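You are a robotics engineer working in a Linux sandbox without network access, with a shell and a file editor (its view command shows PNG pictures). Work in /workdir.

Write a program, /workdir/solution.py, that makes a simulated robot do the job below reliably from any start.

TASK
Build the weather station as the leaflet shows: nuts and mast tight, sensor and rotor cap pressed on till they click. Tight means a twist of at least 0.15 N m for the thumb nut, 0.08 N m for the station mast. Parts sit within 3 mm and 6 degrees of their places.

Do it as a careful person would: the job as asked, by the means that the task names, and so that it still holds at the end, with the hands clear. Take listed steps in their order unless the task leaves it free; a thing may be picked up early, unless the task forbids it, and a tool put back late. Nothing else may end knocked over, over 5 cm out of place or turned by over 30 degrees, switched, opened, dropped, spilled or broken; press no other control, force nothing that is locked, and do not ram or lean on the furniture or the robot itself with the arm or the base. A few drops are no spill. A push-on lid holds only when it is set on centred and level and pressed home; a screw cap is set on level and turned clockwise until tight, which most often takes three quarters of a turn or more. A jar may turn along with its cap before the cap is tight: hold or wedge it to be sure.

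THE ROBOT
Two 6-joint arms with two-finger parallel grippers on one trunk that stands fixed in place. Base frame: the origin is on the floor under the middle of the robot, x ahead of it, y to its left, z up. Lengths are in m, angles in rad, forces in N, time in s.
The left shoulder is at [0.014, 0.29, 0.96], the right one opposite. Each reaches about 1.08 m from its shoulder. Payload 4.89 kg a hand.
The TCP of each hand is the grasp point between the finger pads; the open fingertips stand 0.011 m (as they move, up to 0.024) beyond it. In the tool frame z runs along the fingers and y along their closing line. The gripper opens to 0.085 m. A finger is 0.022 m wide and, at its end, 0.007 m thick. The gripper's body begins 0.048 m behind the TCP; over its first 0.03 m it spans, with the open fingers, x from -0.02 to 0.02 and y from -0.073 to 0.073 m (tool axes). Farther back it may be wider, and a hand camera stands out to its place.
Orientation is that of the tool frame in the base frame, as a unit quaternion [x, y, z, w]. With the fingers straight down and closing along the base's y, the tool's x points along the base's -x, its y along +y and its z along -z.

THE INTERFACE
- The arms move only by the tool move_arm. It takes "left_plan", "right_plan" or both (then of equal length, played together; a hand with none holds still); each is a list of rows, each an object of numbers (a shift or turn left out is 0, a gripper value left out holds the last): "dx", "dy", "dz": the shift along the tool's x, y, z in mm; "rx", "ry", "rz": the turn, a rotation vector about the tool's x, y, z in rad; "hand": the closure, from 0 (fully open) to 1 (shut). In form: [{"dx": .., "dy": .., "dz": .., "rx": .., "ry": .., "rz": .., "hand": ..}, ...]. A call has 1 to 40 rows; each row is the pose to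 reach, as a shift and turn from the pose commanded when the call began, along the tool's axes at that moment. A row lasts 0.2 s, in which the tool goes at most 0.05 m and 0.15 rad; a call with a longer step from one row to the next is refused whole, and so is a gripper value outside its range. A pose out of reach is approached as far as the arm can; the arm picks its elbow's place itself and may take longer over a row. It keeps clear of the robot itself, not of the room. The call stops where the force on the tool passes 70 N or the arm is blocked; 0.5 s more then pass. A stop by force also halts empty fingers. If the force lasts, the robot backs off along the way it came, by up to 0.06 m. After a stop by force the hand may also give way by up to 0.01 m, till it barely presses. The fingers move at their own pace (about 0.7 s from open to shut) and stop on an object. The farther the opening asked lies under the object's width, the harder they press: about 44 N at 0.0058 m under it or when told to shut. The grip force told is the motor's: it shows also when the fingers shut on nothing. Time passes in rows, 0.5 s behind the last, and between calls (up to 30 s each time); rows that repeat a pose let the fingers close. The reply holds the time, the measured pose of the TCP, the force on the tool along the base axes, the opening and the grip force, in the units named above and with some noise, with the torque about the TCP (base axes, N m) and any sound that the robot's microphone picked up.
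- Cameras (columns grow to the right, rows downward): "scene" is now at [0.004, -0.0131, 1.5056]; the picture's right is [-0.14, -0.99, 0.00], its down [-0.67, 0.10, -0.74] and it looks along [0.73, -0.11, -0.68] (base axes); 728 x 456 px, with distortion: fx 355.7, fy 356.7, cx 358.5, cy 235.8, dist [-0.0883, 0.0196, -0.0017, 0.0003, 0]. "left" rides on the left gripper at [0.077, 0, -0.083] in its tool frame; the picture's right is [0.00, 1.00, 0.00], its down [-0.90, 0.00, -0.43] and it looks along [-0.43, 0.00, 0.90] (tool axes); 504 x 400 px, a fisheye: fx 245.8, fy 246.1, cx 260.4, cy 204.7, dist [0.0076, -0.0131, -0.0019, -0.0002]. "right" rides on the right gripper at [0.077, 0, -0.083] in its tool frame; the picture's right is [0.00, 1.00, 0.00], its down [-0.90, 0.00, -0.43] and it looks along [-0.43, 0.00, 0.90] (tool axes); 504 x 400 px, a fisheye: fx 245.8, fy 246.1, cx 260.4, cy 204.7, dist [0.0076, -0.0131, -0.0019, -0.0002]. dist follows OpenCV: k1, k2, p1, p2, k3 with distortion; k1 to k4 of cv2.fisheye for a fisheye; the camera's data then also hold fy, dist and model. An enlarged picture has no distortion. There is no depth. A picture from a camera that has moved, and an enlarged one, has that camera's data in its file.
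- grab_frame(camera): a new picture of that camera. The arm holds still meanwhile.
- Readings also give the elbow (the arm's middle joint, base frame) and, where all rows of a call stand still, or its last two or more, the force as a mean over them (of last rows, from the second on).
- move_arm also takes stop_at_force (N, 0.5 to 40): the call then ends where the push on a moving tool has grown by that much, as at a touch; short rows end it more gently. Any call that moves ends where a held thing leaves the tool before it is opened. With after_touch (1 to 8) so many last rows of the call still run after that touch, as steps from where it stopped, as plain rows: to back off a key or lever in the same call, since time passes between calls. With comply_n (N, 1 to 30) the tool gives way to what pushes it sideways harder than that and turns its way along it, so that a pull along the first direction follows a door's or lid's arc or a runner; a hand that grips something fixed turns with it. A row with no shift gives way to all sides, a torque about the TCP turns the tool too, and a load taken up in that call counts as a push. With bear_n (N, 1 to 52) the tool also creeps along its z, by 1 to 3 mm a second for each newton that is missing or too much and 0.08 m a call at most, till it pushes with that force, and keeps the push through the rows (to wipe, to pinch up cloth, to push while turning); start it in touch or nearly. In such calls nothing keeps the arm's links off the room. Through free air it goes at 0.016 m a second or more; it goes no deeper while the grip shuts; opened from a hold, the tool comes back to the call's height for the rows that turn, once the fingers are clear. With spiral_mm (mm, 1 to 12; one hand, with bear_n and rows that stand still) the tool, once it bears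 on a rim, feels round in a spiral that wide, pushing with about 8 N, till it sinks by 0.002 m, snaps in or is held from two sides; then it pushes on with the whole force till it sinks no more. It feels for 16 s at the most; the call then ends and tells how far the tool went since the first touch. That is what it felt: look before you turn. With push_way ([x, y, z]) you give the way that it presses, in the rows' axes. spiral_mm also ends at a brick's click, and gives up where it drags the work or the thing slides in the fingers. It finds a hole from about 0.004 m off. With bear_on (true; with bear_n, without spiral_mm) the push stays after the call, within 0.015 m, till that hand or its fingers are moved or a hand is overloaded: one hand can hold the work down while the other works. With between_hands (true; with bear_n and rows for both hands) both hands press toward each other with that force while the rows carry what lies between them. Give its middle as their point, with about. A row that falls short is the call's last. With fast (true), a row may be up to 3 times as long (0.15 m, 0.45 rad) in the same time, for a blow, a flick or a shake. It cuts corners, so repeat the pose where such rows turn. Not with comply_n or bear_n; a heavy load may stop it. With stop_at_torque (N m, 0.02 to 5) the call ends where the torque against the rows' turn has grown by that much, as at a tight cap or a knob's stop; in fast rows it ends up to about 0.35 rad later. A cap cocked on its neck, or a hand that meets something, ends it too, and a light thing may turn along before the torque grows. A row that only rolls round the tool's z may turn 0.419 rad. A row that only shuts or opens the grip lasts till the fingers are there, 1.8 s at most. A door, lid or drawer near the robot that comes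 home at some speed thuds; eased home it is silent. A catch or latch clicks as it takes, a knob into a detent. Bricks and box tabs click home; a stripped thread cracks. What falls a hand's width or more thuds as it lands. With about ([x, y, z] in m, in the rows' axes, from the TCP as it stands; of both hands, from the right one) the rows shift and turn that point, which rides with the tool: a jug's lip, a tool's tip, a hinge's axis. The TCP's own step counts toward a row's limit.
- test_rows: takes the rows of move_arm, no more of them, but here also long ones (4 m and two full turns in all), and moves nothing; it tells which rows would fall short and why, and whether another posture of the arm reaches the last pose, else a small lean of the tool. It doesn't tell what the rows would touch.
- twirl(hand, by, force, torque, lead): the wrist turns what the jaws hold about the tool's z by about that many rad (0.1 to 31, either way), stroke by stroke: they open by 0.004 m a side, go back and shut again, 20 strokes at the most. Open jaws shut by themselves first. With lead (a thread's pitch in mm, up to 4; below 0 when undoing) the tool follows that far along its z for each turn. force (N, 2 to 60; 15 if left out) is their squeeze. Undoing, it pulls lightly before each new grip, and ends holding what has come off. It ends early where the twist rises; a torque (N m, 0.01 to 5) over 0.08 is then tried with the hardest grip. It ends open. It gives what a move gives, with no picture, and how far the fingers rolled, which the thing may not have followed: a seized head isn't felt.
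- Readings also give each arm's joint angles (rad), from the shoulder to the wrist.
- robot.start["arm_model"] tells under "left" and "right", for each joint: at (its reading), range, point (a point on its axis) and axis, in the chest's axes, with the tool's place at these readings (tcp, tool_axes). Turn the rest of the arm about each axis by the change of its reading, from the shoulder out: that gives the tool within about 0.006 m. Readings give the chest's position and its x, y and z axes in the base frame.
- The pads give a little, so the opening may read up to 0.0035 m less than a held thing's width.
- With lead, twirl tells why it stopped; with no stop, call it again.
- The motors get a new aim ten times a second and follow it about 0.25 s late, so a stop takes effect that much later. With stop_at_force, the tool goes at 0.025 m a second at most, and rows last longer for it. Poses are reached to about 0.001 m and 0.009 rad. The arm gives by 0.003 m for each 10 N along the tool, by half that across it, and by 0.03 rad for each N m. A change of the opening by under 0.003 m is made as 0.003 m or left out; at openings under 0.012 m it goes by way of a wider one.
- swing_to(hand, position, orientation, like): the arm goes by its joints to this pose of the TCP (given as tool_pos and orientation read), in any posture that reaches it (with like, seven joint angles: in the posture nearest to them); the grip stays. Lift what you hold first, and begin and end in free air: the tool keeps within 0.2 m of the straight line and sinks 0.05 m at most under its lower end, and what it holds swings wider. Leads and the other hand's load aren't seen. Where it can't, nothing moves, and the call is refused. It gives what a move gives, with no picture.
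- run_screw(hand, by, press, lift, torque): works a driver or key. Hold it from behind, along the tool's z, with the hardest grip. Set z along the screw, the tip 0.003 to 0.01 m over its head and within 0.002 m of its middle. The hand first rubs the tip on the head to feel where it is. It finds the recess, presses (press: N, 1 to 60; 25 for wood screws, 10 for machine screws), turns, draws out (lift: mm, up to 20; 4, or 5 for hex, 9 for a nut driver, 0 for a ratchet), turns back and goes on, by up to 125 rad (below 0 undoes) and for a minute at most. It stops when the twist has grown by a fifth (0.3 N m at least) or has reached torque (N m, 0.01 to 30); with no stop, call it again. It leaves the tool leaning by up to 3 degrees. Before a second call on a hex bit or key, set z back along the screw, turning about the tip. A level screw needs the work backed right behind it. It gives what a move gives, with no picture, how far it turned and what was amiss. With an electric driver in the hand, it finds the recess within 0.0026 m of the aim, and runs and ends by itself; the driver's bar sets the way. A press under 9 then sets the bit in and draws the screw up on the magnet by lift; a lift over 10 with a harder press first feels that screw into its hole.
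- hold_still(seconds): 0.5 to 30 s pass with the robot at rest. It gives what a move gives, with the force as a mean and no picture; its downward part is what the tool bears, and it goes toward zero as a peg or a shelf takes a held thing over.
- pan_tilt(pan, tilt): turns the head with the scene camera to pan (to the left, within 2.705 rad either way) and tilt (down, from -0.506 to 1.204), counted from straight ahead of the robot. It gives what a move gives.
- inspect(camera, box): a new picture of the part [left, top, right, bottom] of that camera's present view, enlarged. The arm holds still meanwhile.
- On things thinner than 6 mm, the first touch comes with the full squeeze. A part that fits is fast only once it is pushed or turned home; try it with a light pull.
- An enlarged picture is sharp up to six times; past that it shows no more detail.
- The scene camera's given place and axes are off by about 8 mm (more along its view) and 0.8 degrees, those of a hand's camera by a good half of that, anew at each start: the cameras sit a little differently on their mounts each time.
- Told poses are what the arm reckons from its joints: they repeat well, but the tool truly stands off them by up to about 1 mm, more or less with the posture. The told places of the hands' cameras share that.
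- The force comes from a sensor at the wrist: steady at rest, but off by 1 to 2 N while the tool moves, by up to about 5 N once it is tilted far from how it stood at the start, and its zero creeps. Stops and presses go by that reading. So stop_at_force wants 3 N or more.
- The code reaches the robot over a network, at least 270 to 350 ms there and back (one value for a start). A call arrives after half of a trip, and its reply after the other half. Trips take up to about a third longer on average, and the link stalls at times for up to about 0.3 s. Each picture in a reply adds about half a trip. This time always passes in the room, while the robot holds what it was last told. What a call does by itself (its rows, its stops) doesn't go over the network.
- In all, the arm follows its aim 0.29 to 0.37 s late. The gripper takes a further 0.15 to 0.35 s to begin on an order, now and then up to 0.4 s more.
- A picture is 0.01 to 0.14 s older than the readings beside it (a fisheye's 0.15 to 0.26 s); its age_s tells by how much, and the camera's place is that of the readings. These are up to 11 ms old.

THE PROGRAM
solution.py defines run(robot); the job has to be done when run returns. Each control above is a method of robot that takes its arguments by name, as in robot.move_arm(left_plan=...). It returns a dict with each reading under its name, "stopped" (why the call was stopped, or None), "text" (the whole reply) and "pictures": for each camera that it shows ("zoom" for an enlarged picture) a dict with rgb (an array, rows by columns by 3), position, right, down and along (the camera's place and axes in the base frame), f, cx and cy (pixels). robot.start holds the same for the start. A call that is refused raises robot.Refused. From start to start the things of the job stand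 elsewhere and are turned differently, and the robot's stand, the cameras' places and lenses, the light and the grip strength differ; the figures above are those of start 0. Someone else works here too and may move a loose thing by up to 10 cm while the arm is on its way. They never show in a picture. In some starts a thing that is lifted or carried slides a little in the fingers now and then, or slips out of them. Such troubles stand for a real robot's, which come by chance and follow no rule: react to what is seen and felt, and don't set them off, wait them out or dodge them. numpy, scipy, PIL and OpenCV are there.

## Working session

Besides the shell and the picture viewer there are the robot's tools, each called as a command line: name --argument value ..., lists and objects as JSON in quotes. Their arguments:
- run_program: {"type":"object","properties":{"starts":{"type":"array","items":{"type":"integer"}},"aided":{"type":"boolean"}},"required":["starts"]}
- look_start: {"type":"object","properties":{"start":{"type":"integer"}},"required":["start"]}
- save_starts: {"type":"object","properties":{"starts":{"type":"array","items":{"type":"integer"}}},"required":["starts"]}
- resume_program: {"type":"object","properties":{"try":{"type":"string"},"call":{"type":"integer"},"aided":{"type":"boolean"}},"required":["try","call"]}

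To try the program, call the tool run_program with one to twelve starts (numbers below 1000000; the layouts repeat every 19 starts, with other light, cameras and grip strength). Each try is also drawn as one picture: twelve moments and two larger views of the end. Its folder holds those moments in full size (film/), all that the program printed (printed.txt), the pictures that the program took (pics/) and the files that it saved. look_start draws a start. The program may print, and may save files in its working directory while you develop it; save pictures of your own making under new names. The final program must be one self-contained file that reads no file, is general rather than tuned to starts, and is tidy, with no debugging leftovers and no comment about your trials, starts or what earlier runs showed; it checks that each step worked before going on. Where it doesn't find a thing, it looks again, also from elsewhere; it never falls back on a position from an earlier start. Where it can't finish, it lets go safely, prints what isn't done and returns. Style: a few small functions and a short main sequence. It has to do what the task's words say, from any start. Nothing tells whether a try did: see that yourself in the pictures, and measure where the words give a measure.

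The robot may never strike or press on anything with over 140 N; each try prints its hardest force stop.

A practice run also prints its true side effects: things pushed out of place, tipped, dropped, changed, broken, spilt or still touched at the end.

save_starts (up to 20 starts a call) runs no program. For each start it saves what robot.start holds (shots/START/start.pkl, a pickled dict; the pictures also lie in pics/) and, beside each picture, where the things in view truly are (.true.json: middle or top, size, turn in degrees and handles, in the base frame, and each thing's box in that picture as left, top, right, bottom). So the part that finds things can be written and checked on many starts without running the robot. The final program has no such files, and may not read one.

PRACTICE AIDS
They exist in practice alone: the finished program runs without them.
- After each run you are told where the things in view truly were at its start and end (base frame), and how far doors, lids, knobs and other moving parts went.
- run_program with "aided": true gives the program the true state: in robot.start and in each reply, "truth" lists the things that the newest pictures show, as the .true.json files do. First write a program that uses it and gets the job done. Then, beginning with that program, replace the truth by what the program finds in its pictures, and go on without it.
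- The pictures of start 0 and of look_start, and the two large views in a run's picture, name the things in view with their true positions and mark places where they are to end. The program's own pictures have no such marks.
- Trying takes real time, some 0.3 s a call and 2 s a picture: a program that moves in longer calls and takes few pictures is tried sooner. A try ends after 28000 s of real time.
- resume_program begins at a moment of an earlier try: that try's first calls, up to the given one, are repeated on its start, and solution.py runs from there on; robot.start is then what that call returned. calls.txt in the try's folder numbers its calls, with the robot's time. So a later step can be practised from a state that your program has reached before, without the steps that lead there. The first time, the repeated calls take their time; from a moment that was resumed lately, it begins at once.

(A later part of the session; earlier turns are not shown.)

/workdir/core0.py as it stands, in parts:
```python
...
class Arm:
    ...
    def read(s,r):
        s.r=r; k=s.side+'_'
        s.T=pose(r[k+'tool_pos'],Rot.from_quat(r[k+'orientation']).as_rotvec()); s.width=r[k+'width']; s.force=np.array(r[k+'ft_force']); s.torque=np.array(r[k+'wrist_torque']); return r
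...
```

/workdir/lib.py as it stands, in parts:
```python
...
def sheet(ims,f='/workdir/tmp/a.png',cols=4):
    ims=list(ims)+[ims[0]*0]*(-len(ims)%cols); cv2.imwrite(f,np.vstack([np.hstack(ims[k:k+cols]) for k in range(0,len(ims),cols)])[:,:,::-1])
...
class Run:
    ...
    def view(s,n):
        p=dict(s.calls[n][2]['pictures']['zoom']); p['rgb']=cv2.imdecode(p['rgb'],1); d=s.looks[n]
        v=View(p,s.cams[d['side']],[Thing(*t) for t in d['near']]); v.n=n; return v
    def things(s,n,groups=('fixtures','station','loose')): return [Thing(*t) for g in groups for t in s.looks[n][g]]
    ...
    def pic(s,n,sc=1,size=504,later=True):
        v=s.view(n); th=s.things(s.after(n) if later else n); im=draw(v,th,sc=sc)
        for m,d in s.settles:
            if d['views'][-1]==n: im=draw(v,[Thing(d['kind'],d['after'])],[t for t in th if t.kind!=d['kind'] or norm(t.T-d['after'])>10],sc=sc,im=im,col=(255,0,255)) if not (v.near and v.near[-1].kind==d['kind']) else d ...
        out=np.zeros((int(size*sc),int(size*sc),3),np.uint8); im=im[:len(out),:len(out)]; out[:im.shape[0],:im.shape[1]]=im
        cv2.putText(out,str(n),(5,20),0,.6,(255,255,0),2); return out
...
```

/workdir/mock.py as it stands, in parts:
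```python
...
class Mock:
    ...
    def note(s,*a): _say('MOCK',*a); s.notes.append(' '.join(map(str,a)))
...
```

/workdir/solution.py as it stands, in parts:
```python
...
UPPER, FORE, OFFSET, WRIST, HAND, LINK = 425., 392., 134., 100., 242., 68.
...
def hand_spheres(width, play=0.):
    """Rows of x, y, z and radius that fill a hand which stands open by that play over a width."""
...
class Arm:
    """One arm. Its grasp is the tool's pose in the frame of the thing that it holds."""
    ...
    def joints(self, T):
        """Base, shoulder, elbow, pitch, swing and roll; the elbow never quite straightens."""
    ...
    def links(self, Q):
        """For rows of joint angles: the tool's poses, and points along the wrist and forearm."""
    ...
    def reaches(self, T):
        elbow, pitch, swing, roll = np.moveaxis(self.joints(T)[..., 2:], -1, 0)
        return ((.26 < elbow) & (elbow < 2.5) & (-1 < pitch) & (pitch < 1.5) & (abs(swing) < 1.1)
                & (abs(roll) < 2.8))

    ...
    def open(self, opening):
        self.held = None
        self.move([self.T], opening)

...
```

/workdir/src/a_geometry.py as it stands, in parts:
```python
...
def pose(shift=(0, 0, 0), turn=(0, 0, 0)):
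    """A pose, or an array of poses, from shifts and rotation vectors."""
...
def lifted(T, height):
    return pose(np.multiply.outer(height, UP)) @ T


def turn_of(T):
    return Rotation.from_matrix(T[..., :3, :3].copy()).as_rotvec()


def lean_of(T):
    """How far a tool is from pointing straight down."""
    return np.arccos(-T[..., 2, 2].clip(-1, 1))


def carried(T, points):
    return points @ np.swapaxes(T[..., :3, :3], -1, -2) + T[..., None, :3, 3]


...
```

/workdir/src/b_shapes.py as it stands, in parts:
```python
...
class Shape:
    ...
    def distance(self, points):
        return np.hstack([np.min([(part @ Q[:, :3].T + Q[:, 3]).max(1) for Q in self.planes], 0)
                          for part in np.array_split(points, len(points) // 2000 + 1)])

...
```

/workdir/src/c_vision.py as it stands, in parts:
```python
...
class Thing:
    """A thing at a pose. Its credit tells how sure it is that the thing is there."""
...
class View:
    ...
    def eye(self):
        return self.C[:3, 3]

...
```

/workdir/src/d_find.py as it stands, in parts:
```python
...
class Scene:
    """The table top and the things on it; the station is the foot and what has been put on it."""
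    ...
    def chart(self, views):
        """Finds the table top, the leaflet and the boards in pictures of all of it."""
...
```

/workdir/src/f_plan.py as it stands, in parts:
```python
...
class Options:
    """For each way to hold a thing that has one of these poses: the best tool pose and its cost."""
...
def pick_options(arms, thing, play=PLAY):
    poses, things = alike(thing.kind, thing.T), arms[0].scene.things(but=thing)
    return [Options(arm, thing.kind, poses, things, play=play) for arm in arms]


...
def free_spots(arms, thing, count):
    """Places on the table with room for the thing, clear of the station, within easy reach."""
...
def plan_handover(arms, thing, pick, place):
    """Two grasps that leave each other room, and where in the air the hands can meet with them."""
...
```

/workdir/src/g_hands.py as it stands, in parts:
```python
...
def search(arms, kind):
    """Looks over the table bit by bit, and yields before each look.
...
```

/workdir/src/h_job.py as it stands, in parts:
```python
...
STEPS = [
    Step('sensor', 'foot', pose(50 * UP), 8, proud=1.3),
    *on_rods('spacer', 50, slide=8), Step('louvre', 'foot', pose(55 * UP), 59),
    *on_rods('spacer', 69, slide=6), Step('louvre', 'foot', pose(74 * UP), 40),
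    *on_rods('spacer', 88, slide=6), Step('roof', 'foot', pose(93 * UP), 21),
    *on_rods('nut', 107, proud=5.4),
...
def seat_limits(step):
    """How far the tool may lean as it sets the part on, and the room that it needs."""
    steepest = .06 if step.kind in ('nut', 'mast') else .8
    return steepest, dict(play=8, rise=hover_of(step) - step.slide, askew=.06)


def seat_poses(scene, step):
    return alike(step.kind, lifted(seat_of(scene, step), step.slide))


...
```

```bash
cd /workdir; cat loc.py | head -30; cat > st.py <<'E'
"state of a recorded run at a look: arms, scene"
exec(open('/workdir/lib.py').read())
class _Rb:
    Refused=KeyError
def state(R,n):
    rb=_Rb(); rb.start=R.calls[0][2]; sc=Scene(); arms=[Arm(rb,s,sc) for s in('left','right')]; arms[0].other,arms[1].other=arms[::-1]
    ns=sorted(R.looks); d=R.looks[n]
    v=[R.view(m) for m in ns[:3]]; tiles=[R.view(m) for m in ns[3:] if m<62 and R.view(m).eye[2]>1100 ]
    sc.chart(v)
    sc.fixtures,sc.station,sc.loose=[[Thing(*t) for t in d[g]] for g in('fixtures','station','loose')]
    if sc.station: sc.site=sc.station[0].T[:3,3]
    for a in arms: a.camera=R.cams[a.name]; a.T=a.home
    return arms,sc
E
cat > tmp/h1.py <<'E'
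exec(open('/workdir/st.py').read())
R=Run('029_start220'); arms,sc=state(R,661)
cup=[t for t in sc.loose if t.kind=='cup'][0]; print([(t.kind,t.T[:3,3].round()) for t in sc.loose+sc.fixtures])
step=STEPS[18]; steepest,limits=seat_limits(step)
picks=pick_options(arms,cup); places=[Options(a,'cup',seat_poses(sc,step),sc.things(but=cup),steepest,**limits) for a in arms]
print(np.array(free_spots(arms,cup,8)))
_e=efforts
def efforts(arm,T,w,things,st,**k):
    c=_e(arm,T,w,things,st,**k); r=arm.reaches(T[0])&arm.reaches(lifted(T[0],50))
    print(arm.name,'lean',lean_of(T[0,0]).round(2),'reach',r.sum(),'ok',np.isfinite(c).sum(),''.join('#' if np.isfinite(x) else 'x' if q else '.' for x,q in zip(c[0],r))); 
    efforts.n=getattr(efforts,'n',0)+1
    if efforts.n>=12: raise SystemExit
    return c
print(plan_handover(arms,cup,picks[1],places[0]))
E
python tmp/h1.py
```

```text
"replays the recorded locate calls: python3 loc.py TAG RUN..."
import sys,time,re
exec(open('/workdir/lib.py').read())
def cases(R):
    log=open(R.dir+'/log.txt').read().split('\n')
    lost=set(); out=[]
    for i,l in enumerate(log):
        m=re.search(r"the (\w+) (slipped out|is not on its seat)",l)
        if m: lost.add(m.group(1))
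        m=re.search(r'< examine -> \((\w+)\(([-\d.]+),([-\d.]+),([-\d.]+) up([-\d.]+) c([\d.]+)\) \(v(\d+) v(\d+)\)',l)
        if m: out.append((m.group(1),np.array([float(m.group(k)) for k in (2,3,4)]),float(m.group(5)),float(m.group(6)),int(m.group(7)),int(m.group(8)),set(lost)))
    return out
def scene_at(R,n,lost):
    sc=Scene(); sc.fixtures,sc.station,sc.loose=(R.things(n,(g,)) for g in ('fixtures','station','loose'))
    for t in sc.loose: t.credit=1
    sc.upset|=set(KIT); sc.lost=set(lost); sc.depths=np.full((260,560),100.)
    return sc
import inspect as _i
_src=open('/workdir/src/d_find.py').read(); _src=_src[_src.index('def identify'):_src.index('def guide')].replace("    for _, thing, *_ in sorted(","    global DBG; DBG=finds\n    for _, thing, *_ in sorted("); exec(_src)
def replay(R,c):
    kind,p,up,cr,a,b,lost=c; sc=scene_at(R,b,lost); views=[R.view(a),R.view(b)]
    t=min(sc.loose,key=lambda t:norm(views[1].project(t.middle)-views[1].size/2))
    return sc.locate(t,views),views,sc
if __name__=='__main__':
    res={}
    for name in sys.argv[2:]:
        R=Run(name); t0=time.process_time()
        for c in cases(R):
            t,views,sc=replay(R,c); kind,p,up,cr,a,b,lost=c
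            F=sorted(DBG,key=lambda f:-f[0]); riv=[f for f in F[1:] if f[1].kind!=F[0][1].kind or norm(f[1].T[:3,2]-F[0][1].T[:3,2])>.5 and not(f[1].kind in('spacer','collar') and norm(f[1].T[:3,2]+F[0][1].T[:3,2])<.5) or TURNS[f[1].kind]<2 and norm(f[1].T[:3,0]-F[0][1].T[:3,0])>.5]
[('cap', array([ 703., -412.,  740.])), ('cup', array([ 713., -177.,  747.])), ('leaflet', array([1154., -174.,  740.])), ('rotor_board', array([ 850., -482.,  740.])), ('peg_board', array([845., 176., 740.]))]
[[ 755. -180.  740.]
 [ 815. -165.  740.]
 [ 755. -240.  740.]
 [ 860. -135.  740.]
 [ 935.    0.  740.]
 [ 815. -225.  740.]
 [ 905.  -75.  740.]
 [ 860. -195.  740.]]
right lean 0.79 reach 14 ok 14 ########........####.#.#
right lean 0.79 reach 13 ok 13 ########..#.....###..#..
left lean 0.79 reach 13 ok 2 ........xxxx.x..xxxx#x#x
left lean 0.79 reach 13 ok 2 ........xxx#.x..xxxx#xxx
right lean 0.79 reach 14 ok 14 ########........####.#.#
right lean 0.79 reach 13 ok 13 ########..#.....###..#..
left lean 0.79 reach 13 ok 2 ........xxxx.x..xxxx#x#x
left lean 0.79 reach 13 ok 1 ........xxxx.x..xxxx#xxx
right lean 0.79 reach 14 ok 14 ########........####.#.#
right lean 0.79 reach 13 ok 13 ########..#.....###..#..
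left lean 0.79 reach 13 ok 2 ........xxxx.x..xxxx#x#x
left lean 0.79 reach 13 ok 2 ........xxx#.x..xxxx#xxx
```

```bash
cd /workdir; n=$(grep -n "could not be brought" runs/029_start211/log.txt | head -1 | cut -d: -f1); head -n $((n+40)) runs/029_start211/log.txt | tail -n 190 | grep -E "< find|> relay|> take|> set_down|Mishap|mount|best_pair .*None|plan_rake" | cut -c1-170; echo; echo 214; n=$(grep -n "roof slipped" runs/029_start214/log.txt | head -1 | cut -d: -f1); tail -n +$((n-6)) runs/029_start214/log.txt | head -n 100 | grep -v -E "settle .*\(v[0-9]+ v[0-9]+\)|examine|look_over" | cut -c1-190
```

```text
 185  465.2  40.9     < find -> (louvre(952.8,123.5,0.5 up1.00 c1.32) (v183 v185))
 185  465.2  41.4     > take left:68 531 louvre(952.8,123.5,0.5 up1.00 c1.32) (v183 v185)
 198  496.5  42.3 > mount  spacer#5 21:24:51
 204  507.4  44.4     < find -> (spacer(665.7,152.3,0.8 up1.00 c1.32) (v202 v204))
 204  507.4  45.9     > take right:46 36 spacer(665.7,152.3,0.8 up1.00 c1.32) (v202 v204)
 219  547.0  46.8 > mount  spacer#6 21:25:44
 226  564.1  49.3     < find -> (spacer(871.7,133.8,7.7 up0.00 c1.28) (v224 v226))
 226  564.1  50.5     = best_pair (left:13 right:0) (left:75 right:75) -> None
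 226  564.1  50.5     > relay  spacer(871.7,133.8,7.7 up0.00 c1.28) (v224 v226) (left) (left:75 right:75)
 226  564.1  51.1       > take left:13 30 spacer(871.7,133.8,7.7 up0.00 c1.28) (v224 v226)
 232  580.8  51.4       > set_down left [811.0,68.1,8.4 lean1.57]
 242  601.3  53.9     < find -> (spacer(819.2,82.2,7.6 up0.00 c1.29) (v240 v242))
 242  601.3  55.3     = best_pair (left:45 right:122) (left:75 right:75) -> None
 242  601.3  55.3     > relay  spacer(819.2,82.2,7.6 up0.00 c1.29) (v240 v242) (left) (left:75 right:75)
 242  601.3  58.0       > take left:45 42 spacer(819.2,82.2,7.6 up0.00 c1.29) (v240 v242)
 248  618.7  58.4       > set_down left [811.0,68.1,8.4 lean1.57]
 259  641.9  60.7     < find -> (spacer(818.5,82.1,8.0 up-0.00 c1.29) (v257 v259))
 259  641.9  61.9     = best_pair (left:45 right:122) (left:75 right:75) -> None
 259  641.9  61.9     > relay  spacer(818.5,82.1,8.0 up-0.00 c1.29) (v257 v259) (left) (left:75 right:75)
 259  641.9  64.3       > take left:45 30 spacer(818.5,82.1,8.0 up-0.00 c1.29) (v257 v259)
 265  658.1  64.7       > set_down left [811.0,68.1,8.4 lean1.57]
 276  681.6  66.7     < find -> (spacer(819.0,82.4,7.4 up0.00 c1.30) (v274 v276))
 276  681.6  67.8     = best_pair (left:45 right:122) (left:75 right:75) -> None
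 276  681.6  67.8     > relay  spacer(819.0,82.4,7.4 up0.00 c1.30) (v274 v276) (left) (left:75 right:75)
 276  681.6  69.9       > take left:45 30 spacer(819.0,82.4,7.4 up0.00 c1.30) (v274 v276)
 283  703.3  70.3       > set_down left [811.0,68.1,8.4 lean1.57]
 290  720.5  70.5   ! bring Mishap('the spacer could not be brought to its seat')
 290  720.5  70.5 ! mount Mishap('the spacer could not be brought to its seat')
 293  730.6  70.6 > mount  spacer#6 21:29:17
 300  747.9  72.7     < find -> (spacer(819.1,82.5,8.1 up-0.00 c1.29) (v298 v300))
 300  747.9  74.2     = best_pair (left:59 right:128) (left:75 right:75) -> None
 300  747.9  74.2     > relay  spacer(819.1,82.5,8.1 up-0.00 c1.29) (v298 v300) (left) (left:75 right:75)
 300  747.9  76.6       > take left:59 42 spacer(819.1,82.5,8.1 up-0.00 c1.29) (v298 v300)
 307  769.2  77.0       > set_down left [811.0,68.1,8.4 lean1.57]
 318  792.1  79.3     < find -> (spacer(811.3,67.4,7.7 up0.00 c1.32) (v316 v318))

214
 346  864.4  79.1     > take right:172 372 roof(880.2,-15.3,0.0 up1.00 c1.40) (v344 v346)
 348  870.1  79.5         settle roof(880.1,-15.3,-0.1 up1.00 c1.40) (v344 v346 v348) moved [-0.0, 0.0, -0.1] turn [0.0, -0.0, -0.0] share 0.86
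 350  875.2  79.5         [move_arm right {'stop_at_force': 5.0}] z=22.6 w=62.7 F=[0.4, 0.4, 1.2] 
 350  875.2  79.5       = touch right [880.1,-15.3,22.1 lean0.00] -> 0.52
 352  879.6  79.5   < bring -> right
 353  881.8  79.6     [move_arm right {}] z=173.7 w=0.0 F=[0.2, 0.6, 0.0] stopped in row 6 (right hand): the held thing left the tool; the commanded pose is now the measured one
 353  881.8  79.6 ! mount Mishap('the roof slipped')
 355  884.7  79.6 > survey_round  [780.5, -35.7, 903.8]
 357  887.1  80.2     discover +roof(846.9,-25.2,0.1 up1.00 c1.31)
 357  887.1  80.2 > mount  roof#10 21:31:30
 359  890.4  80.4       settle foot(744.9,-45.0,-1.3 up1.00 c1.26) (v359) moved [-0.0, 0.5, -1.4] turn [0.0, -0.0, -0.3] share 0.89
 361  893.7  80.8     = is_seated  roof#10 (v359 v361) -> None
 361  893.7  80.8   > bring  roof#10
 361  893.7  80.8     > find  roof
 365  901.1  82.6           locate +roof(846.5,-25.0,0.3 up1.00 c1.36) -roof(846.9,-25.2,0.1 up1.00 c1.31)
 365  901.1  82.6     < find -> (roof(846.5,-25.0,0.3 up1.00 c1.36) (v363 v365))
 365  901.1  84.0     = best_pair (left:106 right:184) (left:838 right:838) -> (left:106 left:838 963)
 365  901.1  84.0     > take left:106 963 roof(846.5,-25.0,0.3 up1.00 c1.36) (v363 v365)
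 369  917.4  84.3         settle roof(846.2,-25.4,-0.2 up1.00 c1.36) (v369) moved [-0.2, -0.5, -0.5] turn [-0.0, -0.0, 0.3] share 0.88
 371  922.3  84.3         [move_arm left {'stop_at_force': 5.0}] z=27.7 w=64.0 F=[0.4, -0.2, 2.2] stopped in row 8 (left hand): force
 371  922.3  84.3       = touch left [848.9,-45.3,22.0 lean0.00] -> 5.75
 371  922.3  84.3     ! take Mishap('the fingers met something beside the roof')
 371  922.3  84.3   ! bring Mishap('the fingers met something beside the roof')
 371  922.3  84.3 ! mount Mishap('the fingers met something beside the roof')
 375  934.9  84.4 > mount  roof#10 21:32:29
 377  937.7  84.6       settle foot(745.0,-44.9,-0.8 up1.00 c1.26) (v377) moved [0.1, 0.1, -0.9] turn [0.0, -0.0, -0.0] share 0.88
 379  941.0  85.0     = is_seated  roof#10 (v377 v379) -> None
 379  941.0  85.0   > bring  roof#10
 379  941.0  85.0     > find  roof
 383  948.6  87.0           locate +roof(846.5,-25.1,0.3 up1.00 c1.38) -roof(846.2,-25.4,-0.2 up1.00 c1.36)
 383  948.6  87.0     < find -> (roof(846.5,-25.1,0.3 up1.00 c1.38) (v381 v383))
 383  948.6  88.5     = best_pair (left:98 right:180) (left:838 right:838) -> (left:98 left:838 963)
 383  948.6  88.5     > take left:98 963 roof(846.5,-25.1,0.3 up1.00 c1.38) (v381 v383)
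 387  965.2  88.8         settle roof(846.1,-25.2,-0.2 up1.00 c1.38) (v387) moved [-0.4, -0.1, -0.5] turn [-0.0, -0.0, 0.3] share 0.89
 389  970.0  88.8         [move_arm left {'stop_at_force': 5.0}] z=27.7 w=64.0 F=[0.2, -0.6, 1.5] stopped in row 8 (left hand): force
 389  970.0  88.9       = touch left [848.7,-45.0,21.9 lean0.00] -> 5.79
 389  970.0  88.9     ! take Mishap('the fingers met something beside the roof')
 389  970.0  88.9   ! bring Mishap('the fingers met something beside the roof')
 389  970.0  88.9 ! mount Mishap('the fingers met something beside the roof')
 393  982.6  89.0 > mount  roof#10 21:33:20
 395  985.4  89.1       settle foot(745.0,-44.9,-0.8 up1.00 c1.26) (v395) moved [0.0, -0.0, -0.8] turn [0.0, 0.0, -0.0] share 0.88
 397  988.7  89.6     = is_seated  roof#10 (v395 v397) -> None
 397  988.7  89.6   > bring  roof#10
 397  988.7  89.6     > find  roof
 401  996.4  91.5           locate +roof(846.4,-25.0,0.0 up1.00 c1.35) -roof(846.1,-25.2,-0.2 up1.00 c1.38)
 401  996.4  91.5     < find -> (roof(846.4,-25.0,0.0 up1.00 c1.35) (v399 v401))
 401  996.4  92.7     = best_pair (left:100 right:166) (left:838 right:838) -> (left:100 left:838 2910)
 401  996.4  92.7     > take left:100 2910 roof(846.4,-25.0,0.0 up1.00 c1.35) (v399 v401)
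 404 1011.1  93.0         settle roof(846.2,-25.5,-0.2 up1.00 c1.35) (v404) moved [-0.2, -0.4, -0.3] turn [-0.0, 0.0, 0.3] share 0.71
 406 1016.2  93.0         [move_arm left {'stop_at_force': 5.0}] z=41.9 w=16.0 F=[0.3, -0.4, 1.5] 
 406 1016.2  93.0       = touch left [846.2,-25.5,41.7 lean0.00] -> 0.37
 408 1019.9  93.0   < bring -> left
 409 1022.7  93.1   > check_grasp left
 410 1022.7  93.3       settle roof(745.0,-45.8,136.0 up1.00) (v410) moved [0.1, -0.2, -0.0] turn [-0.1, -0.1, -0.2] share 0.80
 410 1022.7  93.3   < check_grasp -> v410
 410 1022.7  93.4     settle foot(745.1,-45.5,-0.0 up1.00 c1.26) (v410) moved [0.1, -0.6, -0.1] turn [-0.0, 0.0, 0.4] share 0.95
 410 1022.7  93.4   > lower left roof#10 [745.5,-45.8,135.3 lean0.00]
 412 1030.3  93.5       [move_arm left {'stop_at_force': 5.0}] z=134.4 w=7.0 F=[-0.8, -0.1, 4.3] 
 412 1030.3  93.5     = touch left [745.1,-44.8,132.3 lean0.00] -> 2.20
 412 1030.3  93.5   < lower -> True
 415 1035.3  93.7     settle roof(745.4,-45.1,92.2 up1.00) (v415) moved [0.2, 0.6, -0.8] turn [0.0, -0.0, -0.2] share 0.69
 415 1035.3  93.8   = is_seated  roof#10 (v415) -> True
 415 1035.3  93.8 > mount  nut#11 21:34:31
 417 1039.2  94.0       settle foot(745.0,-45.2,-0.6 up1.00 c1.26) (v417) moved [-0.1, 0.3, -0.7] turn [-0.0, 0.0, 0.0] share 0.95
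 417 1039.2  94.0   > bring  nut#11
 417 1039.2  94.0     > find  nut
 421 1045.7  96.5           locate +nut(635.7,4.2,0.8 up1.00 c1.20) -nut(636.7,3.5,-0.0 up1.00 c1.28)
 421 1045.7  96.5     < find -> (nut(635.7,4.2,0.8 up1.00 c1.20) (v419 v421))
 421 1045.7  97.8     = best_pair (left:31 right:31) (left:8 right:8) -> (left:31 left:8 36)
 421 1045.7  97.8     > take left:31 36 nut(635.7,4.2,0.8 up1.00 c1.20) (v419 v421)
```

```bash
cd /workdir; n=$(grep -n "mount  cap" runs/029_start224/log.txt | head -1 | cut -d: -f1); tail -n +$n runs/029_start224/log.txt | grep -v -E "settle .*\(v[0-9]+ v[0-9]+\)|examine|look_over|locate" | cut -c1-200; echo; echo 216; n=$(grep -n "not on its seat" runs/029_start216/log.txt | head -1 | cut -d: -f1); tail -n +$((n-14)) runs/029_start216/log.txt | head -n 28 | cut -c1-200
```

```text
 612 1846.5 115.0 > mount  cap#20 21:58:27
 614 1851.6 115.3       settle hub(684.7,-134.3,195.1 up1.00) (v614) moved [0.1, -0.0, 0.2] turn [-0.0, -0.0, -0.1] share 0.86
 614 1851.6 115.3   > bring  cap#20
 614 1851.6 115.3     > find  cap
 619 1866.3 115.9     < find -> (cap(926.0,-322.9,0.8 up1.00 c1.13) (v617 v619))
 619 1866.3 116.4     = best_pair (left:0 right:6) (left:25 right:26) -> (right:6 right:26 156)
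 619 1866.3 116.4     > take right:6 156 cap(926.0,-322.9,0.8 up1.00 c1.13) (v617 v619)
 621 1872.6 116.6         settle cap(925.9,-323.1,1.0 up1.00 c1.13) (v617 v619 v621) moved [-0.1, -0.2, 0.2] turn [-0.0, 0.0, 0.0] share 0.54
 623 1877.4 116.6         [move_arm right {'stop_at_force': 5.0}] z=26.2 w=35.6 F=[0.0, 1.2, 0.8] 
 623 1877.4 116.6       = touch right [918.9,-322.4,25.7 lean0.00] -> 0.80
 625 1880.9 116.6   < bring -> right
 626 1884.9 116.7   > check_grasp right
 627 1884.9 116.9       settle cap(683.8,-135.8,238.2 up1.00) (v627) moved [0.4, -1.6, -0.8] turn [-0.1, 0.1, -0.4] share 0.27
 627 1884.9 116.9 ! mount Mishap('the cap sits badly in the fingers')
 627 1884.9 116.9 > put_aside right
 627 1884.9 117.0   > set_down right [845.0,-180.0,1.0 lean3.14]
 628 1890.8 117.0     > check_grasp right
 629 1890.8 117.2         settle cap(846.3,-179.1,31.4 up1.00) (v629) moved [1.4, 1.1, 0.4] turn [0.1, -0.0, -0.5] share 0.23
 631 1896.4 117.2       [move_arm right {'stop_at_force': 5.0}] z=21.5 w=24.4 F=[-0.9, 0.8, 3.0] 
 631 1896.4 117.2     = touch right [849.2,-185.8,20.2 lean0.01] -> 1.32
 635 1904.3 117.3 > mount  cap#20 21:59:22
 637 1906.6 117.6       settle hub(684.5,-134.4,195.4 up1.00) (v637) moved [-0.0, 0.0, 0.3] turn [0.0, -0.0, -0.0] share 0.85
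 637 1906.6 117.6   > bring  cap#20
 637 1906.6 117.6     > find  cap
 639 1910.2 117.7           forget -cap(845.0,-179.8,-3.8 up1.00 c1.13)
 639 1910.2 117.9           discover +cap(831.9,-176.8,12.7 up0.00 c1.26)
 641 1913.9 119.4     < find -> (cap(832.0,-177.1,14.5 up0.00 c1.28) (v639 v641))
 641 1913.9 119.7     = best_pair (left:0 right:37) (left:25 right:26) -> None
 641 1913.9 119.7     > relay  cap(832.0,-177.1,14.5 up0.00 c1.28) (v639 v641) (right) (left:25 right:26)
 641 1913.9 120.3       = best_pair (left:0 right:37) (left:0 right:18) -> (right:37 right:18 31)
 641 1913.9 120.3       = plan_relay cap(832.0,-177.1,14.5 up0.00 c1.28) (left:0 right:37) (right) (left:25 right:26) -> (right:37 right:18 31)
 641 1913.9 120.3       > take right:37 31 cap(832.0,-177.1,14.5 up0.00 c1.28) (v639 v641)
 643 1921.5 120.5           settle cap(831.9,-176.9,13.9 up0.00 c1.28) (v639 v641 v643) moved [-0.2, 0.2, -0.6] turn [0.0, -0.1, 0.1] share 0.67
 645 1926.3 120.6           [move_arm right {'stop_at_force': 5.0}] z=32.5 w=36.0 F=[-1.1, 1.3, 0.5] 
 645 1926.3 120.6         = touch right [839.5,-170.9,32.3 lean0.26] -> 0.43
 647 1929.8 120.6       > set_down right [840.9,-172.9,13.7 lean1.57]
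 648 1934.3 120.6         > check_grasp right
 649 1934.3 120.7             settle cap(840.3,-173.5,44.1 up0.07) (v649) moved [-1.0, -0.4, 1.1] turn [-5.6, -3.3, 0.0] share 0.80
 649 1934.3 120.7         < check_grasp -> v649
 651 1939.7 120.7           [move_arm right {'stop_at_force': 5.0}] z=30.9 w=25.6 F=[-0.5, 1.9, 0.9] stopped in row 11 (right hand): force
 651 1939.7 120.7         = touch right [847.5,-182.4,25.1 lean0.33] -> 5.87
 653 1943.2 120.7     > find  cap
 657 1949.4 122.5     < find -> (cap(841.1,-172.8,13.7 up0.00 c1.09) (v655 v657))
 657 1949.4 122.9     = best_pair (left:4 right:37) (left:25 right:26) -> (right:37 right:26 33)
 657 1949.4 122.9     > take right:37 33 cap(841.1,-172.8,13.7 up0.00 c1.09) (v655 v657)
 659 1955.6 123.2         settle cap(841.0,-173.2,13.1 up0.00 c1.09) (v655 v657 v659) moved [-0.2, -0.5, -0.7] turn [-0.0, -0.0, -0.9] share 0.63
 661 1960.5 123.2         [move_arm right {'stop_at_force': 5.0}] z=25.9 w=36.4 F=[-1.1, 2.5, 0.8] 
 661 1960.5 123.2       = touch right [850.5,-188.7,26.5 lean0.78] -> 0.76
 663 1963.9 123.2   < bring -> right
 664 1968.7 123.3   > check_grasp right
 665 1968.7 123.5       settle cap(683.8,-134.0,240.7 up1.00) (v665) moved [-0.5, -0.3, 0.3] turn [-0.8, -1.9, 0.0] share 0.80
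 665 1968.7 123.5   < check_grasp -> v665
 665 1968.7 123.6     settle hub(684.8,-135.0,195.0 up1.00) (v665) moved [0.3, -0.7, -0.1] turn [0.0, -0.0, 0.1] share 0.82
 665 1968.7 123.6   > lower right cap#20 [673.9,-129.0,239.7 lean0.77]
 667 1974.1 123.6       [move_arm right {'stop_at_force': 5.0}] z=245.0 w=25.6 F=[0.3, 0.7, -0.1] stopped in row 11 (right hand): force
 667 1974.1 123.6     = touch right [673.7,-128.6,238.2 lean0.77] -> 6.82
 668 1976.9 123.6       [move_arm right {'bear_n': 9, 'spiral_mm': 3.5}] z=240.0 w=25.6 F=[0.9, 1.0, 0.9] the right tool went since the first touch: [-0.0005, -0.0003, -0.0054] | stopped in row 3 (rig
 669 1978.2 123.7       [move_arm right {'stop_at_force': 5.0}] z=239.8 w=25.6 F=[1.2, 0.5, 4.9] 
 669 1978.2 123.7     = touch right [673.1,-129.1,238.2 lean0.79] -> 1.63
 669 1978.2 123.7   < lower -> True
 672 1982.8 123.8     settle cap(684.0,-134.5,221.7 up1.00) (v672) moved [-0.8, 0.6, -0.9] turn [-0.0, -0.0, -0.1] share 0.79
 672 1982.8 123.8   = is_seated  cap#20 (v672) -> None
 672 1982.8 123.8 ! mount Mishap('the cap is not on its seat')
 674 1986.6 123.9 > survey_round  [845.0, -179.8, 744.4]
 676 1989.9 124.1 > survey_round  [684.0, -135.3, 969.7]
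 678 1992.9 124.3 > mount  cap#20 22:01:16
 680 1995.4 124.6       settle hub(684.4,-134.9,195.0 up1.00) (v680) moved [-0.0, 0.0, -0.0] turn [0.0, 0.0, 0.0] share 0.81
 682 1998.7 124.9     = is_seated  cap#20 (v680 v682) -> True
 682 1998.7 124.9 > press_home  cap(684.1,-134.7,222.6 up1.00)
 684 2005.8 124.9     [move_arm right {'stop_at_force': 5.0}] z=261.9 w=0.0 F=[-0.1, 1.3, 2.0] stopped in row 11 (right hand): force
 684 2005.8 124.9   = touch right [684.0,-134.8,258.3 lean0.00] -> 3.68
 685 2008.3 125.0     [move_arm right {'bear_n': 15}] z=261.6 w=0.0 F=[-1.5, 0.5, 14.5] 
 686 2010.8 125.0     [move_arm right {'bear_n': 30}] z=260.7 w=0.0 F=[-5.4, -1.1, 28.6] heard: snap
 689 2018.9 125.0 END foot(684.3,-134.8,0.0 up1.00 c1.29) sensor(683.4,-135.0,50.0 up1.00) spacer(685.2,-96.6,50.1 up1.00) spacer(684.4,-173.4,49.9 up1.00) louvre(684.4,-135.3,55.0 up1.00) spacer(684.

216
 163  393.8  40.5         settle sensor(695.1,224.9,-0.9 up1.00 c1.24) (v159 v161 v163) moved [0.6, 0.2, -1.1] turn [-0.0, 0.0, -0.1] share 0.75
 165  398.9  40.5         [move_arm left {'stop_at_force': 5.0}] z=28.4 w=26.0 F=[0.3, 0.6, 0.1] 
 165  398.9  40.5       = touch left [695.1,224.9,28.3 lean0.00] -> 0.62
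 167  402.8  40.6   < bring -> left
 168  406.4  40.6   > check_grasp left
 169  406.4  40.8       settle sensor(714.6,-45.7,71.4 up1.00) (v169) moved [-0.5, -0.2, 0.1] turn [-0.1, 0.1, -0.0] share 0.67
 169  406.4  40.8   < check_grasp -> v169
 169  406.4  40.9     settle foot(715.2,-45.3,-0.8 up1.00 c1.36) (v169) moved [-0.8, -0.3, -0.8] turn [0.1, -0.0, 0.1] share 0.84
 169  406.4  40.9   > lower left sensor#1 [716.2,-45.2,79.3 lean0.01]
 171  412.7  40.9       [move_arm left {'stop_at_force': 5.0}] z=79.8 w=15.6 F=[0.0, 0.7, 3.5] 
 171  412.7  40.9     = touch left [715.7,-45.5,77.6 lean0.01] -> 2.30
 171  412.7  40.9   < lower -> True
 174  417.1  41.1     settle sensor(715.2,-45.4,51.0 up1.00) (v174) moved [0.0, -0.0, -0.4] turn [-0.0, 0.1, -0.0] share 0.78
 174  417.1  41.1   = is_seated  sensor#1 (v174) -> None
 174  417.1  41.1 ! mount Mishap('the sensor is not on its seat')
 177  428.7  41.2 > survey_round  [715.3, -45.5, 807.5]
 179  431.1  41.4 > mount  sensor#1 21:23:14
 179  431.1  41.4   > look_over  sensor#1
 181  434.3  41.5       settle foot(715.9,-45.2,-0.9 up1.00 c1.36) (v181) moved [0.7, 0.1, -1.0] turn [0.0, -0.0, -0.1] share 0.87
 183  437.7  41.7       settle sensor(715.4,-45.5,51.1 up1.00) (v181 v183) moved [-0.4, -0.2, -0.2] turn [-0.0, 0.0, -0.1] share 0.82
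 183  437.7  41.7     = is_seated  sensor#1 (v181 v183) -> True
 183  437.7  41.7   < look_over -> True
 183  437.7  41.7 > press_home  sensor(715.4,-45.5,51.3 up1.00)
 185  443.9  41.8     [move_arm right {'stop_at_force': 5.0}] z=109.9 w=0.0 F=[-0.7, 1.0, 1.9] stopped in row 10 (right hand): force
 185  443.9  41.8   = touch right [715.4,-45.5,104.7 lean0.00] -> 5.18
 186  446.6  41.8     [move_arm right {'bear_n': 15}] z=109.6 w=0.0 F=[-1.0, 0.7, 14.8] 
 187  449.2  41.8     [move_arm right {'bear_n': 30}] z=108.6 w=0.0 F=[-5.9, -3.2, 29.7] heard: snap
 188  451.5  41.8 > mount  spacer#2 21:23:34
```

```bash
cd /workdir; python - <<'E'
exec(open('/workdir/lib.py').read())
R=Run('029_start222'); import re
L=open(R.dir+'/log.txt').read()
n0=int(re.search(r'(\d+) +[\d.]+ +[\d.]+ > mount  vane',L)[1])
for n in sorted(R.looks):
    if n>n0:
        st=R.things(n,('station',)); print(n,[(t.kind,round(np.degrees(turn_of(t.T)[2]))) for t in st if t.kind in('foot','vane','hub')],end='; ') if n%4==0 else 0
ns=[int(m[1]) for m in re.finditer(r'(\d+) +[\d.]+ +[\d.]+ +(?:= is_seated|< look_over)',L) if int(m[1])>n0]
print(ns)
sheet([R.pic(n,.6) for n in ns[:15]],cols=5)
E
```

```text
452 [('foot', 172)]; 456 [('foot', 172)]; 464 [('foot', 172)]; 488 [('foot', 172), ('vane', 173)]; 492 [('foot', 172), ('vane', 173)]; 496 [('foot', 172), ('vane', 173)]; 524 [('foot', 172), ('vane', 173), ('hub', 172)]; 532 [('foot', 172), ('vane', 173), ('hub', 172)]; 544 [('foot', 172), ('vane', 173), ('hub', 172)]; 548 [('foot', 172), ('vane', 173), ('hub', 172)]; 564 [('foot', 172), ('vane', 173), ('hub', 172)]; 580 [('foot', 172), ('vane', 173), ('hub', 169)]; 588 [('foot', 172), ('vane', 173), ('hub', 169)]; 608 [('foot', 172), ('vane', 173), ('hub', 169)]; 628 [('foot', 172), ('vane', 173),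 ('hub', 168)]; [452, 469, 471, 488, 490, 507, 509, 539, 541, 573, 575, 608, 610, 628]
```

View /workdir/tmp/a.png

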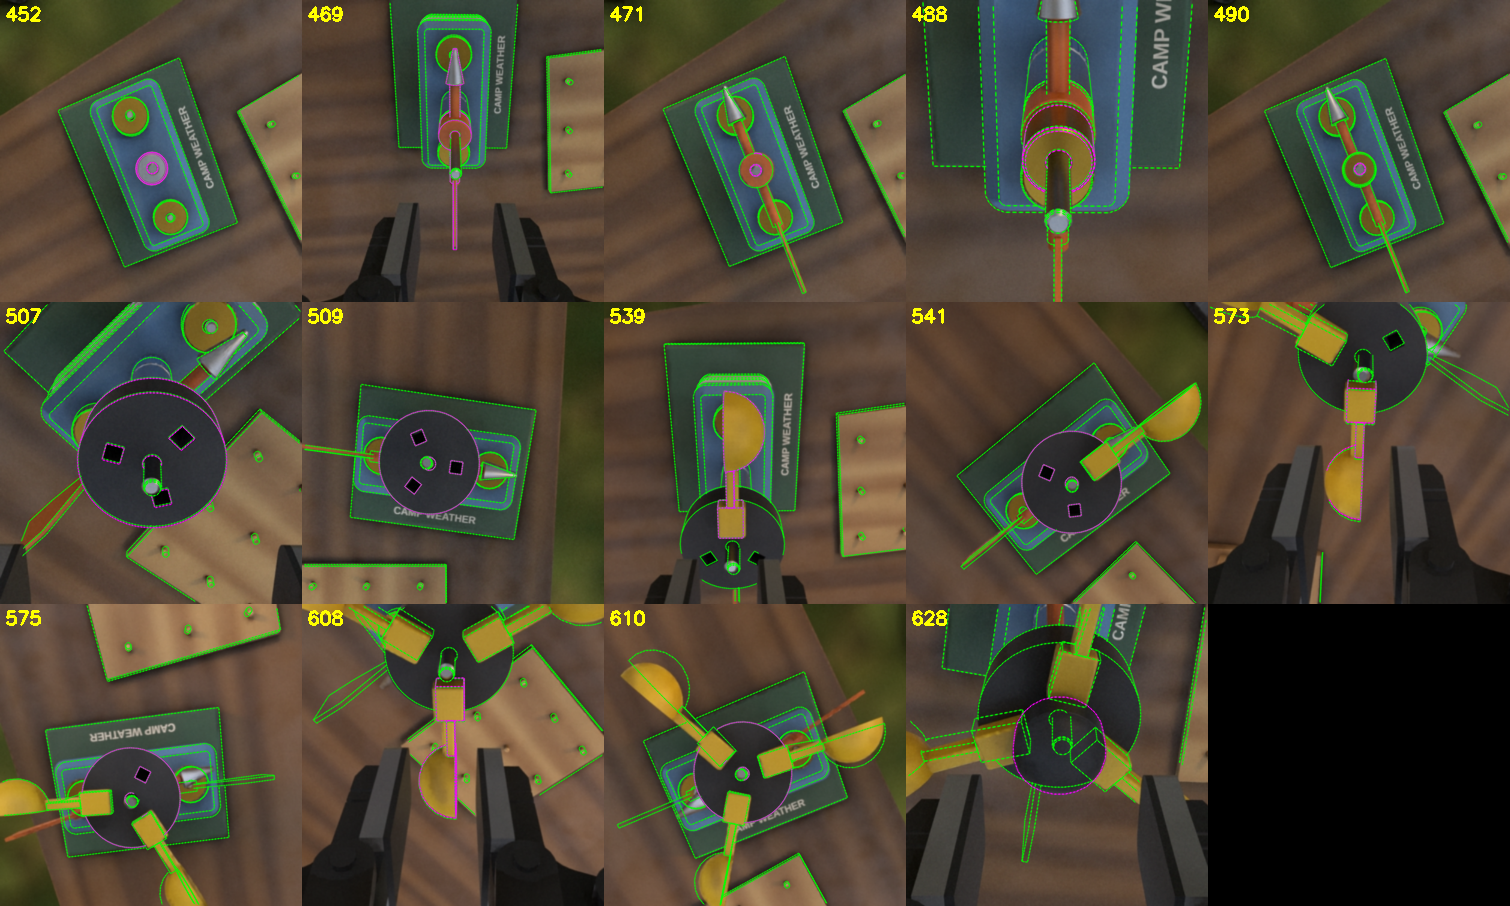

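```bash
cd /workdir; awk '$1>=541 && $1<=573' runs/029_start222/log.txt | grep -v -E "settle .*\(v[0-9]+ v[0-9]+\)|examine|look_over|locate" | cut -c1-210; python - <<'E'
exec(open('/workdir/st.py').read())
R=Run('029_start222')
ns=[n for n in sorted(R.looks) if 541<=n<=573]
sheet([R.pic(n,.6) for n in ns[:10]],cols=5)
arms,sc=state(R,541); vane=[t for t in sc.station if t.kind=='vane']
for n in range(541,574):
    c=R.calls[n]
    if c[0]=='move_arm':
        s='left' if 'left_plan' in c[1] else 'right'; a=arms[s=='right']
        p=[d for d in R.calls[:n] if s+'_tool_pos' in d[2]][-1][2]; a.note(p)
        rows=c[1][s+'_plan']; T=a.T@pose([[r[k] for k in('dx','dy','dz')] for r in rows],[[r[k] for k in('rx','ry','rz')] for r in rows])
        sp=hand_spheres(a.width); P=np.concatenate([carried(T,sp[:,:3]),a.links(a.joints(T))[1]],1); r=np.r_[sp[:,3],[LINK]*7]
        d=(vane[0].distance(P.reshape(-1,3)).reshape(len(T),-1)-r); i,j=np.unravel_index(d.argmin(),d.shape)
        if d.min()<60: print(n,s,len(T),'gap to vane',d.min().round(1),'row',i,'sphere',j,len(sp),(sp[j] if j<len(sp) else ''),T[i,:3,3].round(),lean_of(T[i]).round(2))
E
```

```text
 541 1722.9 100.5       settle hub(714.5,-13.3,194.2 up1.00) (v541) moved [0.0, 0.0, -0.1] turn [-0.0, -0.0, -0.1] share 0.89
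 541 1722.9 100.5   > bring  cup#18
 541 1722.9 100.5     > find  cup
 546 1735.6 102.8     < find -> (cup(637.4,-547.9,7.1 up0.13 c1.29) (v544 v546))
 546 1735.6 103.0     = best_pair (left:0 right:305) (left:2 right:2) -> None
 546 1735.6 103.1     = plan_handover  cup(637.4,-547.9,7.1 up0.13 c1.29) left:0 right:2 -> None
 546 1735.6 103.3     = plan_handover  cup(637.4,-547.9,7.1 up0.13 c1.29) right:305 left:2 -> (1084 24 [917.6,-75.3,75.5 lean2.36])
 546 1735.6 103.3     > take right:305 1084 cup(637.4,-547.9,7.1 up0.13 c1.29) (v544 v546)
 548 1744.0 103.6         settle cup(637.1,-548.0,7.6 up0.13 c1.29) (v544 v546 v548) moved [-0.3, -0.1, 0.4] turn [0.0, -0.0, -0.0] share 0.79
 550 1749.0 103.6         [move_arm right {'stop_at_force': 5.0}] z=39.0 w=42.4 F=[-0.3, -1.6, -0.6] 
 550 1749.0 103.6       = touch right [660.7,-517.7,39.2 lean0.17] -> 0.34
 552 1753.2 103.7     > hand_over right left [917.6,-75.3,75.5 lean2.36] [3.5,0.0,-714.1 lean0.00] 11.00
 553 1758.7 103.7       > check_grasp right (0.30 0.30 0.50 0.02 0.05 0.02) (2 0.50 3 0.10 0.20 0.10)
 554 1758.7 103.9           settle cup(919.0,-75.7,73.9 up0.72) (v554) moved [0.2, 0.2, 0.3] turn [2.8, -0.4, -0.1] share 0.82
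 554 1758.7 103.9       < check_grasp -> v554
 557 1767.0 104.1         settle cup(918.5,-75.2,73.1 up0.73) (v557) moved [-0.5, 1.0, -1.2] turn [0.7, -1.5, -1.9] share 0.68
 559 1772.1 104.1         [move_arm left {'stop_at_force': 5.0}] z=92.4 w=19.6 F=[-1.8, 1.2, 1.3] 
 559 1772.1 104.1       = touch left [915.2,-58.0,92.5 lean0.76] -> 0.53
 563 1782.6 104.1       > check_grasp left (1.50 0.50 1.50 0.00 0.06 0.00)
 564 1782.6 104.2           settle cup(917.6,-75.3,72.3 up0.73) (v564) moved [-0.9, -0.2, -0.8] turn [0.1, 0.1, 0.2] share 0.70
 564 1782.6 104.2       < check_grasp -> v564
 564 1782.6 104.2   < bring -> left
 565 1788.3 104.3   > check_grasp left
 566 1788.3 104.5       settle cup(719.7,-25.3,235.6 up1.00) (v566) moved [-0.1, 0.3, -0.3] turn [-0.0, 0.2, -0.4] share 0.67
 566 1788.3 104.5   < check_grasp -> v566
 566 1788.3 104.6     settle hub(714.2,-13.5,194.6 up1.00) (v566) moved [-0.4, -0.1, 0.3] turn [-0.0, 0.0, 0.6] share 0.93
 566 1788.3 104.6   > lower left cup#18 [720.6,-28.1,237.3 lean0.01]
 568 1793.6 104.6       [move_arm left {'stop_at_force': 5.0}] z=249.6 w=12.0 F=[-0.4, 0.6, 0.5] stopped in row 9 (left hand): force
 568 1793.6 104.6     = touch left [720.6,-28.1,234.3 lean0.01] -> 15.30
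 569 1801.8 104.6       [move_arm left {'bear_n': 9, 'spiral_mm': 3.5}] z=236.0 w=12.0 F=[1.2, 0.3, 0.1] the left tool went since the first touch: [-0.0012, -0.0009, -0.0132] | stopped in row 3 (left hand): it 
 570 1803.2 104.6       [move_arm left {'stop_at_force': 5.0}] z=235.5 w=12.0 F=[0.0, 0.7, 1.8] 
 570 1803.2 104.6     = touch left [719.8,-29.7,234.3 lean0.01] -> 1.19
 570 1803.2 104.6   < lower -> True
 573 1807.0 104.8     settle cup(718.9,-27.0,209.0 up1.00) (v573) moved [-1.8, -1.3, -1.3] turn [0.1, 0.0, -5.2] share 0.64
 573 1807.0 104.9   = is_seated  cup#18 (v573) -> True
 573 1807.0 104.9 > mount  cup#19 21:58:17
559 left 8 gap to vane 56.4 row 6 sphere 54 59 [ -42.    8. -102.   24.] [915. -57. 833.] 0.76
560 left 1 gap to vane 56.7 row 0 sphere 54 59 [ -42.    8. -102.   24.] [916. -58. 832.] 0.76
565 left 20 gap to vane 19.6 row 9 sphere 35 59 [  7.  -18.  -23.6  12. ] [820. -61. 933.] 0.34
567 left 3 gap to vane 53.8 row 0 sphere 21 59 [-11.  -13.   24.4   0. ] [721. -28. 994.] 0.01
568 left 17 gap to vane 33.8 row 16 sphere 24 59 [-7.5 -9.5 20.9  3.5] [721. -28. 974.] 0.01
569 left 3 gap to vane 49.0 row 0 sphere 21 59 [-11.  -13.   24.4   0. ] [721. -29. 990.] 0.01
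570 left 2 gap to vane 33.9 row 1 sphere 26 59 [ 0.  -9.5 20.9  3.5] [720. -30. 974.] 0.01
571 left 1 gap to vane 35.1 row 0 sphere 0 59 [-11.    6.   24.4   0. ] [720. -30. 976.] 0.01
572 left 6 gap to vane 46.9 row 0 sphere 24 59 [ -7.5        -13.3         20.66615385   3.5       ] [720. -30. 987.] 0.01
```

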